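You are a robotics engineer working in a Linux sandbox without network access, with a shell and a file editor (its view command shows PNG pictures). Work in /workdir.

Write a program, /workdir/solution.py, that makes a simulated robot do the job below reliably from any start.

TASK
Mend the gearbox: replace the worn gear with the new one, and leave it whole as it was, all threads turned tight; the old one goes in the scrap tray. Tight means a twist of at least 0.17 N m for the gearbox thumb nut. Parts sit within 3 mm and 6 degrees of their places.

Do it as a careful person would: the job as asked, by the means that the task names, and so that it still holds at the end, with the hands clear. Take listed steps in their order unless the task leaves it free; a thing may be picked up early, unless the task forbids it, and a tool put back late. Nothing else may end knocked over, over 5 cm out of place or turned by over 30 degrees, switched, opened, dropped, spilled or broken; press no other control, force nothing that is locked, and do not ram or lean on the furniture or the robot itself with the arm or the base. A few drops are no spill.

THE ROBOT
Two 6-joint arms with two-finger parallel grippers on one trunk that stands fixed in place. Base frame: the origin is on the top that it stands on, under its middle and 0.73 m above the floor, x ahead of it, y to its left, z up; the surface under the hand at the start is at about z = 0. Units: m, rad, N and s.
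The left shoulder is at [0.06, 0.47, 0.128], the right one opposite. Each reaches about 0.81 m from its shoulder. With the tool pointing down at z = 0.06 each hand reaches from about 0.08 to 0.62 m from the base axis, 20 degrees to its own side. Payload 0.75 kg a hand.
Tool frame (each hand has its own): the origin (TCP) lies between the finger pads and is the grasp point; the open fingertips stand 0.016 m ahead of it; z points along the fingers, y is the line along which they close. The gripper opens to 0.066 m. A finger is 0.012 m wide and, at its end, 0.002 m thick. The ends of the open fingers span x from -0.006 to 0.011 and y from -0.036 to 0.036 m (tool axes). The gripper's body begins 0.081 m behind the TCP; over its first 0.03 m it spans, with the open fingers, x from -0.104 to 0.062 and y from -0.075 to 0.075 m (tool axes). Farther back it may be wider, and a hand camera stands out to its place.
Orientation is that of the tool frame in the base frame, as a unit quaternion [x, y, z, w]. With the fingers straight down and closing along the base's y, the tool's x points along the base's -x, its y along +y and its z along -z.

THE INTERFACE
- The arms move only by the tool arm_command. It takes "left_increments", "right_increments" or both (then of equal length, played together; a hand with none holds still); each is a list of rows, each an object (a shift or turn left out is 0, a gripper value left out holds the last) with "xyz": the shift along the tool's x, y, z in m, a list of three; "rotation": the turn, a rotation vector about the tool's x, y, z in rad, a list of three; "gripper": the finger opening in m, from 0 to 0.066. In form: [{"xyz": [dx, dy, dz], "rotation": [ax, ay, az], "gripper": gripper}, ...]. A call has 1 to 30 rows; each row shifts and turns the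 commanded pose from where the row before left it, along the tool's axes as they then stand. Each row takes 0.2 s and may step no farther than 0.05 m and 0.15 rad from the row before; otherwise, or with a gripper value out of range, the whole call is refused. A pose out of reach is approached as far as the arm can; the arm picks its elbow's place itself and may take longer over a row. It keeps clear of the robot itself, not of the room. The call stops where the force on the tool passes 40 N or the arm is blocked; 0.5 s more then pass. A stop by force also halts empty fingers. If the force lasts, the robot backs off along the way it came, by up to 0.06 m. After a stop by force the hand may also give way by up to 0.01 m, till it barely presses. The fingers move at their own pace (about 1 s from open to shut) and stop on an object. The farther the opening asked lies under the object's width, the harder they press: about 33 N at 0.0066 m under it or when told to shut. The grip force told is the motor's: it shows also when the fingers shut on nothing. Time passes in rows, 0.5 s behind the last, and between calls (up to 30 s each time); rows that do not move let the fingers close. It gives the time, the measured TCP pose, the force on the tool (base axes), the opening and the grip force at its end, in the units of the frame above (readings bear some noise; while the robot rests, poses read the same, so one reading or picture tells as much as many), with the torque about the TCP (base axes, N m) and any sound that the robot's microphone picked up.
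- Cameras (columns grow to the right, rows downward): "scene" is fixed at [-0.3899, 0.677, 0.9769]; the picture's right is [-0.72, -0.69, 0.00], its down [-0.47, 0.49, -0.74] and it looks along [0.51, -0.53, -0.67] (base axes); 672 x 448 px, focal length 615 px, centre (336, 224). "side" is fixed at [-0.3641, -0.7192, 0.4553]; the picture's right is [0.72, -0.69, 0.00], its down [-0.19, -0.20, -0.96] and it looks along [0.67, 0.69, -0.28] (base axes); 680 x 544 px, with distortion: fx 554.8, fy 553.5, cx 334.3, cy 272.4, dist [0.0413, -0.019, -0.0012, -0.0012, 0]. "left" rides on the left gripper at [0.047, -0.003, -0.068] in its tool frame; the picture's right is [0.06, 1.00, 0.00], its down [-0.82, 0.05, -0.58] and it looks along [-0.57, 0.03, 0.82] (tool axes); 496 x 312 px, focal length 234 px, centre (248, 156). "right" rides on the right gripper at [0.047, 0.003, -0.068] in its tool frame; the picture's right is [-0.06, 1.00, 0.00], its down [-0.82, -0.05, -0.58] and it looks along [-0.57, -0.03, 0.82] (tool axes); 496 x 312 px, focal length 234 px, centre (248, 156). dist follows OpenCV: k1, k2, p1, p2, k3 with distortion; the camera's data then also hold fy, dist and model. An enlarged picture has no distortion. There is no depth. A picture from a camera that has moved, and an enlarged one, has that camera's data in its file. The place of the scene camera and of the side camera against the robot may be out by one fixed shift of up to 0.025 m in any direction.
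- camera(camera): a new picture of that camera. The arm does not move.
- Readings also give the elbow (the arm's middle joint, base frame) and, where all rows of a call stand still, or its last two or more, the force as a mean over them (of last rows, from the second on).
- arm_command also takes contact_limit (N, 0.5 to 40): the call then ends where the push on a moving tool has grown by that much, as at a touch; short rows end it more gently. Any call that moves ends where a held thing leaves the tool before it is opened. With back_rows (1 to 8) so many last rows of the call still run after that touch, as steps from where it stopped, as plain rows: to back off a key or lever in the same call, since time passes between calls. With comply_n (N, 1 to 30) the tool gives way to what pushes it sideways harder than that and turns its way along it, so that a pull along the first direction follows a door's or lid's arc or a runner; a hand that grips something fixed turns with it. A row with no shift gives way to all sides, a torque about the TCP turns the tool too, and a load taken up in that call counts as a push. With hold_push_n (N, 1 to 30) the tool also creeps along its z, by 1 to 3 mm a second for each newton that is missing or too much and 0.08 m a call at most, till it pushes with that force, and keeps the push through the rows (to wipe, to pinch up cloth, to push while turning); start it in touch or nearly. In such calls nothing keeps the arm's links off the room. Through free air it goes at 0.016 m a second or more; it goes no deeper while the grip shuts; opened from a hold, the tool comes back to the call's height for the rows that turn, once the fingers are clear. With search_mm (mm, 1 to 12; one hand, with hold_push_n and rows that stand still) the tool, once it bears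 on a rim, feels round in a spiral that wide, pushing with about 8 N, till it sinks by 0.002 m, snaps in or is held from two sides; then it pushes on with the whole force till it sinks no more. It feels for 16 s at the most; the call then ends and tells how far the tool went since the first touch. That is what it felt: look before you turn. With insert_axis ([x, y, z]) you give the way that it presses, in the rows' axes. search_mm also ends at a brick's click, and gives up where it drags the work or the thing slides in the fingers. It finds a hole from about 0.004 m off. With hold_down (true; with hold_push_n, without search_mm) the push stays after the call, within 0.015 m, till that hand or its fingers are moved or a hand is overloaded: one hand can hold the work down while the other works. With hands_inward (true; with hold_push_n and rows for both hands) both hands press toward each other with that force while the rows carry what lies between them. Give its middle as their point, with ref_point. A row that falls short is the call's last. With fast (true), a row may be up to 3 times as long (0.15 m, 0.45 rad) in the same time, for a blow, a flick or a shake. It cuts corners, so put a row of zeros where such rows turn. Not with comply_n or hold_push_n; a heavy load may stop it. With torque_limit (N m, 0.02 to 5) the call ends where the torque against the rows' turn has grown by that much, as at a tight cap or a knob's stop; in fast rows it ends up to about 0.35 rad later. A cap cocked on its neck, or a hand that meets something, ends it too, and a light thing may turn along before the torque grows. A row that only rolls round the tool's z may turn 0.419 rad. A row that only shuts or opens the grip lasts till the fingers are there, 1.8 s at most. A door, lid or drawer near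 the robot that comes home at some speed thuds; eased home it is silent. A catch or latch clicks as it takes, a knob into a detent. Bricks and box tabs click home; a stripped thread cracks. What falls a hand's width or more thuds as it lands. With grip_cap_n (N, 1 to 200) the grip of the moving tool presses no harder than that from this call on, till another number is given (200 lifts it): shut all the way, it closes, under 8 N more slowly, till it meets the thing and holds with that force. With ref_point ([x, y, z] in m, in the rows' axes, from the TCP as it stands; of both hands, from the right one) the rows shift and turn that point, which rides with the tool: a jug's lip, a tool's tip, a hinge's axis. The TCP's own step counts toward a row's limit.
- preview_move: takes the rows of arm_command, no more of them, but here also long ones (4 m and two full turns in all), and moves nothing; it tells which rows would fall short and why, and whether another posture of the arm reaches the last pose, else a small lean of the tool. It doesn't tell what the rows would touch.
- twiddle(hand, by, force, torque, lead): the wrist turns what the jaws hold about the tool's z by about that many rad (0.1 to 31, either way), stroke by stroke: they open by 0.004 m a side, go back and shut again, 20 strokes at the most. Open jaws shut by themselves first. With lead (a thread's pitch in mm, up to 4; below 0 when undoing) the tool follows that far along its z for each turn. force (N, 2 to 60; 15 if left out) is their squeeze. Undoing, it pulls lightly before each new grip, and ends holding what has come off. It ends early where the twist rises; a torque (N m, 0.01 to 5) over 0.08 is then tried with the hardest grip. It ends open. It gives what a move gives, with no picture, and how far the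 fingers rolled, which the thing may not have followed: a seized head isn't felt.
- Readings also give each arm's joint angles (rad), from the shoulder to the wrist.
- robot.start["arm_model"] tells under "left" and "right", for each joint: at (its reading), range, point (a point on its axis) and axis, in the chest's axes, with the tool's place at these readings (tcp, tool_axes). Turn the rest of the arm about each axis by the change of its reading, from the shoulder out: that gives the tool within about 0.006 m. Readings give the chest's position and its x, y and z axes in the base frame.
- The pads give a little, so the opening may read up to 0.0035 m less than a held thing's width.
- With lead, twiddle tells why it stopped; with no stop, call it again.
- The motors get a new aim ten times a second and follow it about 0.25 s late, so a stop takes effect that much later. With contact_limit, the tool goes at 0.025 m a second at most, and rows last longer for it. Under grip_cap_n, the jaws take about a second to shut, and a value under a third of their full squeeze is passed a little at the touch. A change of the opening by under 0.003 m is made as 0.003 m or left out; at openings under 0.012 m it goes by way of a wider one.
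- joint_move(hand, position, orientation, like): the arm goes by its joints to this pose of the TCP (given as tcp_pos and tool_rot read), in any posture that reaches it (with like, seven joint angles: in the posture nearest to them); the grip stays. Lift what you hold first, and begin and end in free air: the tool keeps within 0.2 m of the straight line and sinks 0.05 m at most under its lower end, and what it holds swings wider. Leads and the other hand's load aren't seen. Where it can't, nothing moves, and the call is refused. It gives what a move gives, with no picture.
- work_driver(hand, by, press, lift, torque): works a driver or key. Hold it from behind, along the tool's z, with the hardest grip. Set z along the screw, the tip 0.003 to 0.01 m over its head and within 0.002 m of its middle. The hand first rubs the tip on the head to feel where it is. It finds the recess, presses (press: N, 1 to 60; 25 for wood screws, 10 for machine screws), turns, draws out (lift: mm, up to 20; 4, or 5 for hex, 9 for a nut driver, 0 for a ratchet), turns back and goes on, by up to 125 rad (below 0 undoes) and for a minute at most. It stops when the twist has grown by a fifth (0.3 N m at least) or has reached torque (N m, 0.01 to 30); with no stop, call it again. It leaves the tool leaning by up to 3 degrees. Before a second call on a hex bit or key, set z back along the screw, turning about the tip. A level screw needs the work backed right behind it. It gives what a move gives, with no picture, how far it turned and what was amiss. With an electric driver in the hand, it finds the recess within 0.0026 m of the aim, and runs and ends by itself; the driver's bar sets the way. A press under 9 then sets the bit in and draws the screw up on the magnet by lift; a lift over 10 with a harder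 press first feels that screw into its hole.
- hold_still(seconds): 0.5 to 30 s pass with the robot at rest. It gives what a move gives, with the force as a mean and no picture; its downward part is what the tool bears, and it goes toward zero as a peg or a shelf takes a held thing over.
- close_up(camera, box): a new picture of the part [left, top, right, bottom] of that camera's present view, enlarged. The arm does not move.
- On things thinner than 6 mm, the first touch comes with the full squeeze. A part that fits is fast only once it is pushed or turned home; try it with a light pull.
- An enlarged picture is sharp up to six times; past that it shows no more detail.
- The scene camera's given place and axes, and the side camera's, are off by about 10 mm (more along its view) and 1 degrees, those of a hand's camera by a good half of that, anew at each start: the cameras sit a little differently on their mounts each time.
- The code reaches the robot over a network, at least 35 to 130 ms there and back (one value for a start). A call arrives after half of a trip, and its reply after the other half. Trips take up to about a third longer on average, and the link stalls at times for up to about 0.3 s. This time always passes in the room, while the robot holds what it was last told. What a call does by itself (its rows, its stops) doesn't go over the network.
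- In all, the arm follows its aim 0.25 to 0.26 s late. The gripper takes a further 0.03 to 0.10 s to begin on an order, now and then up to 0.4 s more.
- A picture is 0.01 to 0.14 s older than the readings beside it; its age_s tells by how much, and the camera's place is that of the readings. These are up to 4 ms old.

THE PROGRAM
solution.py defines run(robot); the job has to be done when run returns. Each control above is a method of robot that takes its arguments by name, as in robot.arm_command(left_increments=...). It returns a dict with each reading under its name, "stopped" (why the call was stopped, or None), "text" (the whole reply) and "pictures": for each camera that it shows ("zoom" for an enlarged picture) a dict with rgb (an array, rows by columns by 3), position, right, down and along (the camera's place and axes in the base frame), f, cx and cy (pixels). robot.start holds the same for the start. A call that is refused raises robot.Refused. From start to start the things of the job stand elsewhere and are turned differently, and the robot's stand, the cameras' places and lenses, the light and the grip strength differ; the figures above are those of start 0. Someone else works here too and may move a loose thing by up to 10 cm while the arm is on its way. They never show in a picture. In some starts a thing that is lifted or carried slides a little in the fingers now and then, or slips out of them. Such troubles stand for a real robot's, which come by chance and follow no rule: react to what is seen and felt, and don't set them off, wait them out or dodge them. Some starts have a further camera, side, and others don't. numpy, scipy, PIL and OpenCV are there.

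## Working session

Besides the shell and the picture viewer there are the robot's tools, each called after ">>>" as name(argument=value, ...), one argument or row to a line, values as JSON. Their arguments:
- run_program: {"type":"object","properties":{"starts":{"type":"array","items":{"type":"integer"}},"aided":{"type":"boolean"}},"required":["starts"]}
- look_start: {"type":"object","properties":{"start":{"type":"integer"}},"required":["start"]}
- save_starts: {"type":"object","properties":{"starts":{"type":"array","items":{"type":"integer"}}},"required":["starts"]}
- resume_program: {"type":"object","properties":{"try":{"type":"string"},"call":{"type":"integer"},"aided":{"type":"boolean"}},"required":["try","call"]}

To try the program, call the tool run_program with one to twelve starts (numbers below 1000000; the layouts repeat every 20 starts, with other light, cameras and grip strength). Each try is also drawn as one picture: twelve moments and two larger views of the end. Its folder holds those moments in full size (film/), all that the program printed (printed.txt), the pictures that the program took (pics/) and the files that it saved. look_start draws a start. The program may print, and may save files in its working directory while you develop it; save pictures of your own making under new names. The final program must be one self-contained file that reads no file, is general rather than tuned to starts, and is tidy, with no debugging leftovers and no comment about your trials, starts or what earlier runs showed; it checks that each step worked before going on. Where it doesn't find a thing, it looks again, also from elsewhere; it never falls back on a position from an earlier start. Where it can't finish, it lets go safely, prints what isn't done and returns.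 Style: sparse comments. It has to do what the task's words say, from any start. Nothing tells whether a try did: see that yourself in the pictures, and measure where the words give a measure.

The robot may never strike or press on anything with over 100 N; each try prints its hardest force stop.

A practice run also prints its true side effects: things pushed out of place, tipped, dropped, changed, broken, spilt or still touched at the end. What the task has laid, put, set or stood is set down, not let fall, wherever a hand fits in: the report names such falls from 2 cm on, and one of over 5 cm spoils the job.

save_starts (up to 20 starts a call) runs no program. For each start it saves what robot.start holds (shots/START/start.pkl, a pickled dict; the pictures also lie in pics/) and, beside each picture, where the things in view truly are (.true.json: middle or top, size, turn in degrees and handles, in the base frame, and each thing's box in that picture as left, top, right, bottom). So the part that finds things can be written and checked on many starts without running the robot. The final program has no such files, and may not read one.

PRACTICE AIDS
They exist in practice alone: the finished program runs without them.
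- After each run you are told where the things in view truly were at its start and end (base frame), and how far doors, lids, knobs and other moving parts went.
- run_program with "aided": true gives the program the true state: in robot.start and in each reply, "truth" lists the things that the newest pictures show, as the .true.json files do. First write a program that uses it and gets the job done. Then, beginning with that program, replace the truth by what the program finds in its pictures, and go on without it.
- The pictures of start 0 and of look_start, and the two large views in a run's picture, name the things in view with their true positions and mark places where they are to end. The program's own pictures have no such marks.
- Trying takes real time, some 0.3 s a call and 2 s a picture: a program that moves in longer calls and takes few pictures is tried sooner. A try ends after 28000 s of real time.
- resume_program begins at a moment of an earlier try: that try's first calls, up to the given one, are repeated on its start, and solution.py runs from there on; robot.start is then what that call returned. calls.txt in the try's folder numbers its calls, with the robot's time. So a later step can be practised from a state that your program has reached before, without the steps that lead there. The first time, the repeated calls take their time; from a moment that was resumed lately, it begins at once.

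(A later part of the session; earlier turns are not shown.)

>>> run_program(
  starts=[188,189,190,191,192,193,194,195,196,197,198,199],
  aided=true,
)

```text
start 188: the program ran to its end; ended at 740 s after 423 calls; force stops 0; side effects: none; picture: runs/031_start188/film.png
truly, at the start (base frame, m): output gear middle [0.225, -0.101, 0.048], turned -90.0 degrees; new gear middle [0.341, -0.256, 0.019], turned 24.0 degrees; middle gear middle [0.225, -0.065, 0.058], turned -90.0 degrees; bearing bridge middle [0.225, -0.065, 0.077], turned -90.0 degrees; gearbox thumb nut middle [0.225, 0.023, 0.089], turned -90.0 degrees; gearbox thumb nut middle [0.225, -0.153, 0.089], turned -90.0 degrees; worn gear middle [0.225, -0.029, 0.053], turned -90.0 degrees; scrap top [0.225, 0.113, 0.013], turned -90.0 degrees; gearbox case middle [0.25, -0.065, 0.049], turned -90.0 degrees; scrap tray middle [0.225, 0.113, 0.02], turned -90.0 degrees; gearbox board middle [0.26, -0.065, 0.005], turned -90.0 degrees; gearbox leaflet middle [0.532, -0.062, 0.133], turned -91.0 degrees; dust cloth middle [0.401, 0.324, 0.001], its own corners [[0.268, 0.46, 0.002], [0.264, 0.2, 0.001], [0.527, 0.193, 0.001], [0.53, 0.453, 0.002]], 100% lying open
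truly, at the end (base frame, m): output gear middle [0.222, -0.1, 0.048], turned -91.0 degrees; new gear middle [0.225, -0.028, 0.053], turned 19.0 degrees; middle gear middle [0.224, -0.064, 0.058], turned -92.0 degrees; bearing bridge middle [0.224, -0.064, 0.077], turned -92.0 degrees; gearbox thumb nut middle [0.227, 0.024, 0.089], turned 36.0 degrees; gearbox thumb nut middle [0.22, -0.152, 0.089], turned 18.0 degrees; worn gear middle [0.224, 0.11, 0.023], turned -89.0 degrees; scrap top [0.225, 0.113, 0.013], turned -90.0 degrees; dust cloth middle [0.401, 0.324, 0.001], its own corners [[0.268, 0.46, 0.002], [0.264, 0.2, 0.001], [0.527, 0.193, 0.001], [0.53, 0.453, 0.002]], 100% lying open; scrap tray middle [0.225, 0.113, 0.02], turned -90.0 degrees; gearbox leaflet middle [0.532, -0.062, 0.133], turned -91.0 degrees; gearbox board middle [0.261, -0.065, 0.005], turned -90.0 degrees; gearbox case middle [0.248, -0.065, 0.049], turned -92.0 degrees
Trying again: stopped in row 13 (right hand): the held thing left the tool
Trying again: the bridge slid in the fingers
The gearbox is mended.

start 189: the program ran to its end; ended at 709 s after 424 calls; force stops 0; side effects: none; picture: runs/031_start189/film.png
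truly, at the start (base frame, m): output gear middle [0.225, -0.101, 0.048], turned -90.0 degrees; new gear middle [0.375, -0.238, 0.019], turned -29.0 degrees; middle gear middle [0.225, -0.065, 0.058], turned -90.0 degrees; bearing bridge middle [0.225, -0.065, 0.077], turned -90.0 degrees; gearbox thumb nut middle [0.225, 0.023, 0.089], turned -90.0 degrees; gearbox thumb nut middle [0.225, -0.153, 0.089], turned -90.0 degrees; worn gear middle [0.225, -0.029, 0.053], turned -90.0 degrees; scrap top [0.225, 0.113, 0.013], turned -90.0 degrees; scrap tray middle [0.225, 0.113, 0.02], turned -90.0 degrees; gearbox case middle [0.25, -0.065, 0.049], turned -90.0 degrees; gearbox board middle [0.26, -0.065, 0.005], turned -90.0 degrees; gearbox leaflet middle [0.534, -0.078, 0.133], turned -91.0 degrees; dust cloth middle [0.401, 0.324, 0.001], its own corners [[0.268, 0.46, 0.002], [0.264, 0.2, 0.001], [0.527, 0.193, 0.001], [0.53, 0.453, 0.002]], 100% lying open
truly, at the end (base frame, m): output gear middle [0.227, -0.096, 0.048], turned -90.0 degrees; new gear middle [0.228, -0.024, 0.053], turned -29.0 degrees; middle gear middle [0.227, -0.06, 0.058], turned -78.0 degrees; bearing bridge middle [0.228, -0.06, 0.077], turned -90.0 degrees; gearbox thumb nut middle [0.227, 0.028, 0.089], turned 40.0 degrees; gearbox thumb nut middle [0.227, -0.148, 0.089], turned 46.0 degrees; worn gear middle [0.225, 0.112, 0.023], turned -90.0 degrees; scrap top [0.225, 0.115, 0.013], turned -90.0 degrees; dust cloth middle [0.401, 0.324, 0.001], its own corners [[0.268, 0.46, 0.002], [0.264, 0.2, 0.001], [0.527, 0.193, 0.001], [0.53, 0.453, 0.002]], 100% lying open; scrap tray middle [0.225, 0.115, 0.02], turned -90.0 degrees; gearbox leaflet middle [0.534, -0.078, 0.133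], turned -91.0 degrees; gearbox board middle [0.261, -0.063, 0.005], turned -90.0 degrees; gearbox case middle [0.252, -0.06, 0.049], turned -90.0 degrees
Trying again: stopped in row 8 (right hand): the held thing left the tool
The gearbox is mended.

start 190: the program ran to its end; ended at 749 s after 407 calls; force stops 0; side effects: none; picture: runs/031_start190/film.png
truly, at the start (base frame, m): output gear middle [0.325, -0.001, 0.048], turned -90.0 degrees; new gear middle [0.474, -0.16, 0.019], turned -100.0 degrees; middle gear middle [0.325, 0.035, 0.058], turned -90.0 degrees; bearing bridge middle [0.325, 0.035, 0.077], turned -90.0 degrees; gearbox thumb nut middle [0.325, 0.123, 0.089], turned -90.0 degrees; gearbox thumb nut middle [0.325, -0.053, 0.089], turned -90.0 degrees; worn gear middle [0.325, 0.071, 0.053], turned -90.0 degrees; scrap top [0.325, 0.213, 0.013], turned -90.0 degrees; scrap tray middle [0.325, 0.213, 0.02], turned -90.0 degrees; gearbox case middle [0.35, 0.035, 0.049], turned -90.0 degrees; gearbox board middle [0.36, 0.035, 0.005], turned -90.0 degrees; dust cloth middle [0.501, 0.424, 0.001], its own corners [[0.368, 0.56, 0.002], [0.364, 0.3, 0.001], [0.627, 0.293, 0.001], [0.63, 0.553, 0.002]], 100% lying open; gearbox leaflet middle [0.636, 0.058, 0.133], turned -90.0 degrees
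truly, at the end (base frame, m): output gear middle [0.327, -0.002, 0.048], turned -89.0 degrees; new gear middle [0.326, 0.07, 0.053], turned -101.0 degrees; middle gear middle [0.326, 0.034, 0.058], turned -90.0 degrees; bearing bridge middle [0.326, 0.034, 0.077], turned -89.0 degrees; gearbox thumb nut middle [0.325, 0.122, 0.089], turned 51.0 degrees; gearbox thumb nut middle [0.328, -0.054, 0.089], turned 9.0 degrees; worn gear middle [0.326, 0.208, 0.023], turned -91.0 degrees; scrap top [0.326, 0.211, 0.013], turned -90.0 degrees; dust cloth middle [0.501, 0.424, 0.001], its own corners [[0.368, 0.56, 0.002], [0.364, 0.3, 0.001], [0.627, 0.293, 0.001], [0.63, 0.553, 0.002]], 100% lying open; scrap tray middle [0.326, 0.211, 0.02], turned -90.0 degrees; gearbox case middle [0.351, 0.035, 0.049], turned -89.0 degrees; gearbox board middle [0.361, 0.033, 0.005], turned -90.0 degrees
The gearbox is mended.

start 191: the program ran to its end; ended at 657 s after 381 calls; force stops 0; side effects: none; picture: runs/031_start191/film.png
truly, at the start (base frame, m): output gear middle [0.275, -0.201, 0.048], turned -90.0 degrees; new gear middle [0.424, -0.291, 0.019], turned 83.0 degrees; middle gear middle [0.275, -0.165, 0.058], turned -90.0 degrees; bearing bridge middle [0.275, -0.165, 0.077], turned -90.0 degrees; gearbox thumb nut middle [0.275, -0.077, 0.089], turned -90.0 degrees; gearbox thumb nut middle [0.275, -0.253, 0.089], turned -90.0 degrees; worn gear middle [0.275, -0.129, 0.053], turned -90.0 degrees; scrap top [0.275, 0.013, 0.013], turned -90.0 degrees; scrap tray middle [0.275, 0.013, 0.02], turned -90.0 degrees; gearbox case middle [0.3, -0.165, 0.049], turned -90.0 degrees; gearbox board middle [0.31, -0.165, 0.005], turned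 -90.0 degrees; gearbox leaflet middle [0.579, -0.2, 0.133], turned -88.0 degrees; dust cloth middle [0.451, 0.224, 0.001], its own corners [[0.318, 0.36, 0.002], [0.314, 0.1, 0.001], [0.577, 0.093, 0.001], [0.58, 0.353, 0.002]], 100% lying open
truly, at the end (base frame, m): output gear middle [0.269, -0.204, 0.048], turned -91.0 degrees; new gear middle [0.271, -0.132, 0.053], turned 81.0 degrees; middle gear middle [0.27, -0.168, 0.058], turned -92.0 degrees; bearing bridge middle [0.27, -0.169, 0.077], turned -91.0 degrees; gearbox thumb nut middle [0.272, -0.08, 0.089], turned 44.0 degrees; gearbox thumb nut middle [0.268, -0.256, 0.089], turned 39.0 degrees; worn gear middle [0.275, 0.015, 0.023], turned -90.0 degrees; scrap top [0.275, 0.013, 0.013], turned -90.0 degrees; dust cloth middle [0.451, 0.224, 0.001], its own corners [[0.318, 0.36, 0.002], [0.314, 0.1, 0.001], [0.577, 0.093, 0.001], [0.58, 0.353, 0.002]], 100% lying open; gearbox case middle [0.295, -0.169, 0.049], turned -91.0 degrees; gearbox board middle [0.31, -0.165, 0.005], turned -90.0 degrees; gearbox leaflet middle [0.579, -0.2, 0.133], turned -88.0 degrees
The gearbox is mended.

start 192: the program ran to its end; ended at 719 s after 419 calls; force stops 0; side effects: none; picture: runs/031_start192/film.png
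truly, at the start (base frame, m): output gear middle [0.275, -0.051, 0.048], turned -90.0 degrees; new gear middle [0.35, -0.193, 0.019], turned 28.0 degrees; middle gear middle [0.275, -0.015, 0.058], turned -90.0 degrees; bearing bridge middle [0.275, -0.015, 0.077], turned -90.0 degrees; gearbox thumb nut middle [0.275, 0.073, 0.089], turned -90.0 degrees; gearbox thumb nut middle [0.275, -0.103, 0.089], turned -90.0 degrees; worn gear middle [0.275, 0.021, 0.053], turned -90.0 degrees; scrap top [0.275, 0.163, 0.013], turned -90.0 degrees; scrap tray middle [0.275, 0.163, 0.02], turned -90.0 degrees; gearbox case middle [0.3, -0.015, 0.049], turned -90.0 degrees; gearbox board middle [0.31, -0.015, 0.005], turned -90.0 degrees; gearbox leaflet middle [0.574, 0.008, 0.133], turned -89.0 degrees; dust cloth middle [0.451, 0.374, 0.001], its own corners [[0.318, 0.51, 0.002], [0.314, 0.25, 0.001], [0.577, 0.243, 0.001], [0.58, 0.503, 0.002]], 100% lying open
truly, at the end (base frame, m): output gear middle [0.272, -0.05, 0.048], turned -91.0 degrees; new gear middle [0.272, 0.022, 0.053], turned 27.0 degrees; middle gear middle [0.272, -0.014, 0.058], turned -90.0 degrees; bearing bridge middle [0.272, -0.013, 0.077], turned -90.0 degrees; gearbox thumb nut middle [0.273, 0.074, 0.089], turned 41.0 degrees; gearbox thumb nut middle [0.271, -0.102, 0.089], turned 40.0 degrees; worn gear middle [0.276, 0.164, 0.023], turned -91.0 degrees; scrap top [0.275, 0.164, 0.013], turned -90.0 degrees; dust cloth middle [0.451, 0.374, 0.001], its own corners [[0.318, 0.51, 0.002], [0.314, 0.25, 0.001], [0.577, 0.243, 0.001], [0.58, 0.503, 0.002]], 100% lying open; scrap tray middle [0.275, 0.164, 0.02], turned -90.0 degrees; gearbox case middle [0.297, -0.014, 0.049], turned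 -91.0 degrees; gearbox board middle [0.311, -0.013, 0.005], turned -90.0 degrees
The gearbox is mended.

start 193: the program ran to its end; ended at 710 s after 413 calls; force stops 0; side effects: none; picture: runs/031_start193/film.png
truly, at the start (base frame, m): output gear middle [0.175, -0.101, 0.048], turned -90.0 degrees; new gear middle [0.305, -0.162, 0.019], turned -110.0 degrees; middle gear middle [0.175, -0.065, 0.058], turned -90.0 degrees; bearing bridge middle [0.175, -0.065, 0.077], turned -90.0 degrees; gearbox thumb nut middle [0.175, 0.023, 0.089], turned -90.0 degrees; gearbox thumb nut middle [0.175, -0.153, 0.089], turned -90.0 degrees; worn gear middle [0.175, -0.029, 0.053], turned -90.0 degrees; scrap top [0.175, 0.113, 0.013], turned -90.0 degrees; gearbox leaflet middle [0.48, -0.063, 0.133], turned -91.0 degrees; scrap tray middle [0.175, 0.113, 0.02], turned -90.0 degrees; gearbox case middle [0.2, -0.065, 0.049], turned -90.0 degrees; gearbox board middle [0.21, -0.065, 0.005], turned -90.0 degrees; dust cloth middle [0.351, 0.324, 0.001], its own corners [[0.218, 0.46, 0.002], [0.214, 0.2, 0.001], [0.477, 0.193, 0.001], [0.48, 0.453, 0.002]], 100% lying open
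truly, at the end (base frame, m): output gear middle [0.175, -0.099, 0.048], turned -90.0 degrees; new gear middle [0.175, -0.026, 0.053], turned -105.0 degrees; middle gear middle [0.175, -0.063, 0.058], turned -90.0 degrees; bearing bridge middle [0.175, -0.063, 0.077], turned -90.0 degrees; gearbox thumb nut middle [0.174, 0.025, 0.089], turned 34.0 degrees; gearbox thumb nut middle [0.175, -0.151, 0.089], turned 39.0 degrees; worn gear middle [0.189, 0.11, 0.023], turned -91.0 degrees; scrap top [0.175, 0.113, 0.013], turned -90.0 degrees; dust cloth middle [0.351, 0.324, 0.001], its own corners [[0.218, 0.46, 0.002], [0.214, 0.2, 0.001], [0.477, 0.193, 0.001], [0.48, 0.453, 0.002]], 100% lying open; gearbox leaflet middle [0.48, -0.063, 0.133], turned -91.0 degrees; scrap tray middle [0.175, 0.113, 0.02], turned -90.0 degrees; gearbox board middle [0.21, -0.064, 0.005], turned -90.0 degrees; gearbox case middle [0.2, -0.063, 0.049], turned -90.0 degrees
Trying again: stopped in row 6 (right hand): the held thing left the tool
Trying again: the thumb nut is not where it was
The gearbox is mended.

start 194: the program ran to its end; ended at 722 s after 405 calls; force stops 0; side effects: none; picture: runs/031_start194/film.png
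truly, at the start (base frame, m): output gear middle [0.175, -0.151, 0.048], turned -90.0 degrees; new gear middle [0.292, -0.303, 0.019], turned 77.0 degrees; middle gear middle [0.175, -0.115, 0.058], turned -90.0 degrees; bearing bridge middle [0.175, -0.115, 0.077], turned -90.0 degrees; gearbox thumb nut middle [0.175, -0.027, 0.089], turned -90.0 degrees; gearbox thumb nut middle [0.175, -0.203, 0.089], turned -90.0 degrees; worn gear middle [0.175, -0.079, 0.053], turned -90.0 degrees; scrap top [0.175, 0.063, 0.013], turned -90.0 degrees; scrap tray middle [0.175, 0.063, 0.02], turned -90.0 degrees; gearbox leaflet middle [0.475, -0.113, 0.133], turned -90.0 degrees; gearbox case middle [0.2, -0.115, 0.049], turned -90.0 degrees; gearbox board middle [0.21, -0.115, 0.005], turned -90.0 degrees; dust cloth middle [0.351, 0.274, 0.001], its own corners [[0.218, 0.41, 0.002], [0.214, 0.15, 0.001], [0.477, 0.143, 0.001], [0.48, 0.403, 0.002]], 100% lying open
truly, at the end (base frame, m): output gear middle [0.172, -0.149, 0.048], turned -90.0 degrees; new gear middle [0.172, -0.077, 0.053], turned 74.0 degrees; middle gear middle [0.172, -0.113, 0.058], turned -90.0 degrees; bearing bridge middle [0.172, -0.113, 0.077], turned -90.0 degrees; gearbox thumb nut middle [0.172, -0.025, 0.089], turned 69.0 degrees; gearbox thumb nut middle [0.172, -0.201, 0.089], turned 42.0 degrees; worn gear middle [0.176, 0.062, 0.023], turned -89.0 degrees; scrap top [0.175, 0.063, 0.013], turned -90.0 degrees; dust cloth middle [0.351, 0.274, 0.001], its own corners [[0.218, 0.41, 0.002], [0.214, 0.15, 0.001], [0.477, 0.143, 0.001], [0.48, 0.403, 0.002]], 100% lying open; gearbox leaflet middle [0.475, -0.113, 0.133], turned -90.0 degrees; gearbox board middle [0.211, -0.114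, 0.005], turned -90.0 degrees; gearbox case middle [0.197, -0.113, 0.049], turned -90.0 degrees; scrap tray middle [0.175, 0.063, 0.02], turned -90.0 degrees
The gearbox is mended.

start 195: the program ran to its end; ended at 763 s after 416 calls; force stops 0; side effects: none; picture: runs/031_start195/film.png
truly, at the start (base frame, m): output gear middle [0.325, -0.051, 0.048], turned -90.0 degrees; new gear middle [0.445, -0.183, 0.019], turned 161.0 degrees; middle gear middle [0.325, -0.015, 0.058], turned -90.0 degrees; bearing bridge middle [0.325, -0.015, 0.077], turned -90.0 degrees; gearbox thumb nut middle [0.325, 0.073, 0.089], turned -90.0 degrees; gearbox thumb nut middle [0.325, -0.103, 0.089], turned -90.0 degrees; worn gear middle [0.325, 0.021, 0.053], turned -90.0 degrees; scrap top [0.325, 0.163, 0.013], turned -90.0 degrees; gearbox case middle [0.35, -0.015, 0.049], turned -90.0 degrees; gearbox board middle [0.36, -0.015, 0.005], turned -90.0 degrees; scrap tray middle [0.325, 0.163, 0.02], turned -90.0 degrees; gearbox leaflet middle [0.632, -0.03, 0.133], turned -89.0 degrees; dust cloth middle [0.501, 0.374, 0.001], its own corners [[0.368, 0.51, 0.002], [0.364, 0.25, 0.001], [0.627, 0.243, 0.001], [0.63, 0.503, 0.002]], 100% lying open
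truly, at the end (base frame, m): output gear middle [0.322, -0.049, 0.048], turned -90.0 degrees; new gear middle [0.322, 0.022, 0.053], turned 162.0 degrees; middle gear middle [0.322, -0.013, 0.058], turned -90.0 degrees; bearing bridge middle [0.322, -0.013, 0.077], turned -90.0 degrees; gearbox thumb nut middle [0.321, 0.075, 0.089], turned 45.0 degrees; gearbox thumb nut middle [0.322, -0.101, 0.089], turned 41.0 degrees; worn gear middle [0.323, 0.161, 0.023], turned -88.0 degrees; scrap top [0.325, 0.164, 0.013], turned -90.0 degrees; dust cloth middle [0.501, 0.374, 0.001], its own corners [[0.368, 0.51, 0.002], [0.364, 0.25, 0.001], [0.627, 0.243, 0.001], [0.63, 0.503, 0.002]], 100% lying open; scrap tray middle [0.325, 0.164, 0.02], turned -90.0 degrees; gearbox case middle [0.347, -0.013, 0.049], turned -90.0 degrees; gearbox board middle [0.36, -0.014, 0.005], turned -90.0 degrees
The gearbox is mended.

start 196: the program ran to its end; ended at 682 s after 393 calls; force stops 0; side effects: none; picture: runs/031_start196/film.png
truly, at the start (base frame, m): output gear middle [0.175, -0.051, 0.048], turned -90.0 degrees; new gear middle [0.25, -0.247, 0.016], turned -90.0 degrees; middle gear middle [0.175, -0.015, 0.058], turned -90.0 degrees; bearing bridge middle [0.175, -0.015, 0.077], turned -90.0 degrees; gearbox thumb nut middle [0.175, 0.073, 0.089], turned -90.0 degrees; gearbox thumb nut middle [0.175, -0.103, 0.089], turned -90.0 degrees; worn gear middle [0.175, 0.021, 0.053], turned -90.0 degrees; scrap top [0.175, 0.163, 0.013], turned -90.0 degrees; gearbox leaflet middle [0.478, -0.004, 0.133], turned -91.0 degrees; dust cloth middle [0.351, 0.374, 0.001], its own corners [[0.218, 0.51, 0.002], [0.214, 0.25, 0.001], [0.477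, 0.243, 0.001], [0.48, 0.503, 0.002]], 100% lying open; gearbox case middle [0.2, -0.015, 0.049], turned -90.0 degrees; gearbox board middle [0.21, -0.015, 0.005], turned -90.0 degrees; scrap tray middle [0.175, 0.163, 0.02], turned -90.0 degrees
truly, at the end (base frame, m): output gear middle [0.175, -0.049, 0.048], turned -91.0 degrees; new gear middle [0.176, 0.023, 0.053], turned -91.0 degrees; middle gear middle [0.176, -0.013, 0.058], turned -93.0 degrees; bearing bridge middle [0.176, -0.013, 0.077], turned -91.0 degrees; gearbox thumb nut middle [0.177, 0.075, 0.089], turned 35.0 degrees; gearbox thumb nut middle [0.174, -0.101, 0.089], turned 40.0 degrees; worn gear middle [0.175, 0.162, 0.023], turned -90.0 degrees; scrap top [0.176, 0.161, 0.013], turned -90.0 degrees; dust cloth middle [0.351, 0.374, 0.001], its own corners [[0.218, 0.51, 0.002], [0.214, 0.25, 0.001], [0.477, 0.243, 0.001], [0.48, 0.503, 0.002]], 100% lying open; scrap tray middle [0.176, 0.161, 0.02], turned -90.0 degrees; gearbox leaflet middle [0.478, -0.004, 0.133], turned -91.0 degrees
The gearbox is mended.

start 197: the program ran to its end; ended at 734 s after 427 calls; force stops 0; side effects: none; picture: runs/031_start197/film.png
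truly, at the start (base frame, m): output gear middle [0.325, -0.101, 0.048], turned -90.0 degrees; new gear middle [0.336, -0.216, 0.019], turned -3.0 degrees; middle gear middle [0.325, -0.065, 0.058], turned -90.0 degrees; bearing bridge middle [0.325, -0.065, 0.077], turned -90.0 degrees; gearbox thumb nut middle [0.325, 0.023, 0.089], turned -90.0 degrees; gearbox thumb nut middle [0.325, -0.153, 0.089], turned -90.0 degrees; worn gear middle [0.325, -0.029, 0.053], turned -90.0 degrees; scrap top [0.325, 0.113, 0.013], turned -90.0 degrees; gearbox case middle [0.35, -0.065, 0.049], turned -90.0 degrees; scrap tray middle [0.325, 0.113, 0.02], turned -90.0 degrees; gearbox board middle [0.36, -0.065, 0.005], turned -90.0 degrees; gearbox leaflet middle [0.633, -0.044, 0.133], turned -89.0 degrees; dust cloth middle [0.501, 0.324, 0.001], its own corners [[0.368, 0.46, 0.002], [0.364, 0.2, 0.001], [0.627, 0.193, 0.001], [0.63, 0.453, 0.002]], 100% lying open
truly, at the end (base frame, m): output gear middle [0.315, -0.1, 0.048], turned -91.0 degrees; new gear middle [0.316, -0.028, 0.053], turned -5.0 degrees; middle gear middle [0.316, -0.064, 0.058], turned -91.0 degrees; bearing bridge middle [0.315, -0.064, 0.077], turned -91.0 degrees; gearbox thumb nut middle [0.317, 0.024, 0.089], turned 33.0 degrees; gearbox thumb nut middle [0.315, -0.152, 0.089], turned 38.0 degrees; worn gear middle [0.326, 0.112, 0.023], turned -89.0 degrees; scrap top [0.325, 0.113, 0.013], turned -90.0 degrees; dust cloth middle [0.501, 0.324, 0.001], its own corners [[0.368, 0.46, 0.002], [0.364, 0.2, 0.001], [0.627, 0.193, 0.001], [0.63, 0.453, 0.002]], 100% lying open; scrap tray middle [0.325, 0.113, 0.02], turned -90.0 degrees; gearbox case middle [0.341, -0.064, 0.049], turned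 -91.0 degrees; gearbox board middle [0.36, -0.064, 0.005], turned -90.0 degrees
Trying again: the thumb nut slid in the fingers
The gearbox is mended.

start 198: the program ran to its end; ended at 681 s after 383 calls; force stops 0; side effects: none; picture: runs/031_start198/film.png
truly, at the start (base frame, m): output gear middle [0.225, -0.101, 0.048], turned -90.0 degrees; new gear middle [0.262, -0.282, 0.019], turned 27.0 degrees; middle gear middle [0.225, -0.065, 0.058], turned -90.0 degrees; bearing bridge middle [0.225, -0.065, 0.077], turned -90.0 degrees; gearbox thumb nut middle [0.225, 0.023, 0.089], turned -90.0 degrees; gearbox thumb nut middle [0.225, -0.153, 0.089], turned -90.0 degrees; worn gear middle [0.225, -0.029, 0.053], turned -90.0 degrees; scrap top [0.225, 0.113, 0.013], turned -90.0 degrees; scrap tray middle [0.225, 0.113, 0.02], turned -90.0 degrees; gearbox case middle [0.25, -0.065, 0.049], turned -90.0 degrees; gearbox board middle [0.26, -0.065, 0.005], turned -90.0 degrees; gearbox leaflet middle [0.531, -0.068, 0.133], turned -89.0 degrees; dust cloth middle [0.401, 0.324, 0.001], its own corners [[0.268, 0.46, 0.002], [0.264, 0.2, 0.001], [0.527, 0.193, 0.001], [0.53, 0.453, 0.002]], 100% lying open
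truly, at the end (base frame, m): output gear middle [0.222, -0.096, 0.048], turned -91.0 degrees; new gear middle [0.224, -0.024, 0.053], turned 25.0 degrees; middle gear middle [0.222, -0.06, 0.058], turned -92.0 degrees; bearing bridge middle [0.223, -0.06, 0.077], turned -91.0 degrees; gearbox thumb nut middle [0.225, 0.028, 0.089], turned 43.0 degrees; gearbox thumb nut middle [0.221, -0.148, 0.089], turned 42.0 degrees; worn gear middle [0.226, 0.11, 0.023], turned -90.0 degrees; scrap top [0.226, 0.115, 0.013], turned -90.0 degrees; dust cloth middle [0.401, 0.324, 0.001], its own corners [[0.268, 0.46, 0.002], [0.264, 0.2, 0.001], [0.527, 0.193, 0.001], [0.53, 0.453, 0.002]], 100% lying open; scrap tray middle [0.226, 0.115, 0.02], turned -90.0 degrees; gearbox leaflet middle [0.531, -0.068, 0.133], turned -89.0 degrees; gearbox board middle [0.262, -0.063, 0.005], turned -90.0 degrees; gearbox case middle [0.248, -0.061, 0.049], turned -91.0 degrees
Trying again: the thumb nut is not where it was
The gearbox is mended.

start 199: the program ran to its end; ended at 740 s after 418 calls; force stops 0; side effects: none; picture: runs/031_start199/film.png
truly, at the start (base frame, m): output gear middle [0.275, -0.001, 0.048], turned -90.0 degrees; new gear middle [0.414, -0.144, 0.019], turned -44.0 degrees; middle gear middle [0.275, 0.035, 0.058], turned -90.0 degrees; bearing bridge middle [0.275, 0.035, 0.077], turned -90.0 degrees; gearbox thumb nut middle [0.275, 0.123, 0.089], turned -90.0 degrees; gearbox thumb nut middle [0.275, -0.053, 0.089], turned -90.0 degrees; worn gear middle [0.275, 0.071, 0.053], turned -90.0 degrees; scrap top [0.275, 0.213, 0.013], turned -90.0 degrees; gearbox case middle [0.3, 0.035, 0.049], turned -90.0 degrees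; gearbox board middle [0.31, 0.035, 0.005], turned -90.0 degrees; scrap tray middle [0.275, 0.213, 0.02], turned -90.0 degrees; dust cloth middle [0.451, 0.424, 0.001], its own corners [[0.318, 0.56, 0.002], [0.314, 0.3, 0.001], [0.577, 0.293, 0.001], [0.58, 0.553, 0.002]], 100% lying open; gearbox leaflet middle [0.575, 0.029, 0.133], turned -91.0 degrees
truly, at the end (base frame, m): output gear middle [0.276, -0.001, 0.048], turned -90.0 degrees; new gear middle [0.276, 0.071, 0.053], turned -45.0 degrees; middle gear middle [0.276, 0.035, 0.058], turned -90.0 degrees; bearing bridge middle [0.276, 0.035, 0.077], turned -90.0 degrees; gearbox thumb nut middle [0.276, 0.123, 0.089], turned 41.0 degrees; gearbox thumb nut middle [0.276, -0.053, 0.089], turned 42.0 degrees; worn gear middle [0.278, 0.212, 0.023], turned -90.0 degrees; scrap top [0.276, 0.213, 0.013], turned -90.0 degrees; dust cloth middle [0.451, 0.424, 0.001], its own corners [[0.318, 0.56, 0.002], [0.314, 0.3, 0.001], [0.577, 0.293, 0.001], [0.58, 0.553, 0.002]], 100% lying open; scrap tray middle [0.276, 0.213, 0.02], turned -90.0 degrees; gearbox case middle [0.301, 0.035, 0.049], turned -90.0 degrees; gearbox board middle [0.311, 0.034, 0.005], turned -90.0 degrees
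Trying again: the thumb nut is not where it was
The gearbox is mended.
```

```bash
cd /workdir; ls dev runs | tail -80; python3 dev/summ.py 031
```

```text
024_start121
024_start122
024_start123
024_start126
024_start129
024_start133
024_start134
024_start137
024_start138
025_start141
025_start146
025_start151
025_start152
025_start153
026_start125
026_start127
026_start128
026_start130
026_start131
026_start132
026_start135
026_start136
026_start139
026_start140
026_start142
026_start143
027_start144
027_start145
027_start147
027_start148
027_start149
027_start150
027_start154
027_start155
027_start156
027_start157
027_start158
027_start159
028_start130
028_start148
028_start160
028_start161
028_start162
028_start163
028_start164
028_start165
028_start166
028_start167
028_start169
028_start171
029_start168
029_start170
029_start172
029_start173
029_start174
029_start175
029_start176
029_start177
029_start178
029_start179
029_start180
029_start181
030_start182
030_start183
030_start184
030_start185
030_start186
030_start187
031_start188
031_start189
031_start190
031_start191
031_start192
031_start193
031_start194
031_start195
031_start196
031_start197
031_start198
031_start199
## 031_start188 0 34 133 230 250 272 304 337 368 450 592
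   8  STOP 381.8 stopped in row 13 (right hand): the held thing left the tool; the commanded pose is now the measured one
   8 TROUBLE 381.8 stopped in row 13 (right hand): the held thing left the tool
   8 HOLD bridge [37.5 0.2 12.6] 24.3
   8 TROUBLE 419.6 the bridge slid in the fingers
## 031_start189 0 38 139 249 272 295 325 359 416 442 579
   7  STOP 371.6 stopped in row 8 (right hand): the held thing left the tool; the commanded pose is now the measured one
   7 TROUBLE 371.6 stopped in row 8 (right hand): the held thing left the tool
   10 ENTER thumb nut 6.7 [-0.3 -1.5 8.4]
## 031_start190 0 49 151 264 295 318 345 416 448 474 607
   2 PULL 1.1 height 6.43 seen 7.51 [ 1.2 1. -1.5]
## 031_start191 0 36 130 225 248 272 297 328 364 391 530
   9 NUT 5.13 seen 3.55
   10 ENTER thumb nut 6.6 [-1.4 0. 12.9]
## 031_start192 0 67 168 265 288 311 344 389 416 446 587
   6 ENTER new gear 31.3 [-3.3 -5.7 -2.3]
   6 SEAT new gear [ 0.4 -0.1 2.1] 0.1 [-3.8 -7.7 -2. ]
## 031_start193 0 41 141 235 254 276 307 339 401 431 575
   5 SCRAP [ 7.9 -0.9 18.9]
   6 HOLD new gear [ 0. -0.1 3.5] 0.1
   7  STOP 355.7 stopped in row 6 (right hand): the held thing left the tool; the commanded pose is now the measured one
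   7 TROUBLE 355.7 stopped in row 6 (right hand): the held thing left the tool
   9 TROUBLE 440.2 the thumb nut is not where it was
## 031_start194 0 59 158 254 275 299 325 358 387 414 571
   9 REGRIP [0.04 0.08 0.08 0.11 0.13 0.12 0.14 0.16 0.25 0.22 0.29 0.31 0.27 0.27 0.21 0.22] 0.023 0.0225
   9 TIGHTENED friction 0.03 twist 0.28 6 1.6 0.023 0.0225
   10 REGRIP [0.11 0.05 0.1 0.08 0.13 0.16 0.16 0.15 0.23 0.26 0.2 0.18 0.12] 0.0227 0.022
   10 TIGHTENED friction -0.01 twist 0.28 3 1.6 0.0222 0.022
## 031_start195 0 48 163 261 283 308 341 407 446 472 620
   9 ENTER thumb nut 7.1 [ 0.4 -1.5 2.9]
   9 HOLD thumb nut [-0. 0.1 2.2] 0.9
## 031_start196 0 47 150 246 268 289 322 356 388 422 552
## 031_start197 0 39 146 245 265 291 350 382 414 444 607
   9 HOLD thumb nut [-2.1 -0. -1.4] 0.6
   9 TROUBLE 480.5 the thumb nut slid in the fingers
   9 ENTER thumb nut 6.9 [ 1.5 -3. 5.6]
## 031_start198 0 40 135 225 245 266 296 327 355 379 511
   10 TROUBLE 519.5 the thumb nut is not where it was
   10 REGRIP [0.1 0.08 0.04 0.14 0.16 0.18 0.22 0.24 0.32 0.26 0.26 0.26 0.24 0.34] 0.023 0.0226
   10 TIGHTENED friction 0.00 twist 0.29 3 1.6 0.0224 0.0226
## 031_start199 0 38 141 240 267 291 317 393 431 462 593
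   6 HOLD new gear [-0.9 0.1 -1.7] 0.7
   6 ENTER new gear 36.1 [ 1.3 -1.4 10.7]
   6 HOLD new gear [-0.1 -0. -1.9] 2.4
   10 TROUBLE 601.8 the thumb nut is not where it was
```

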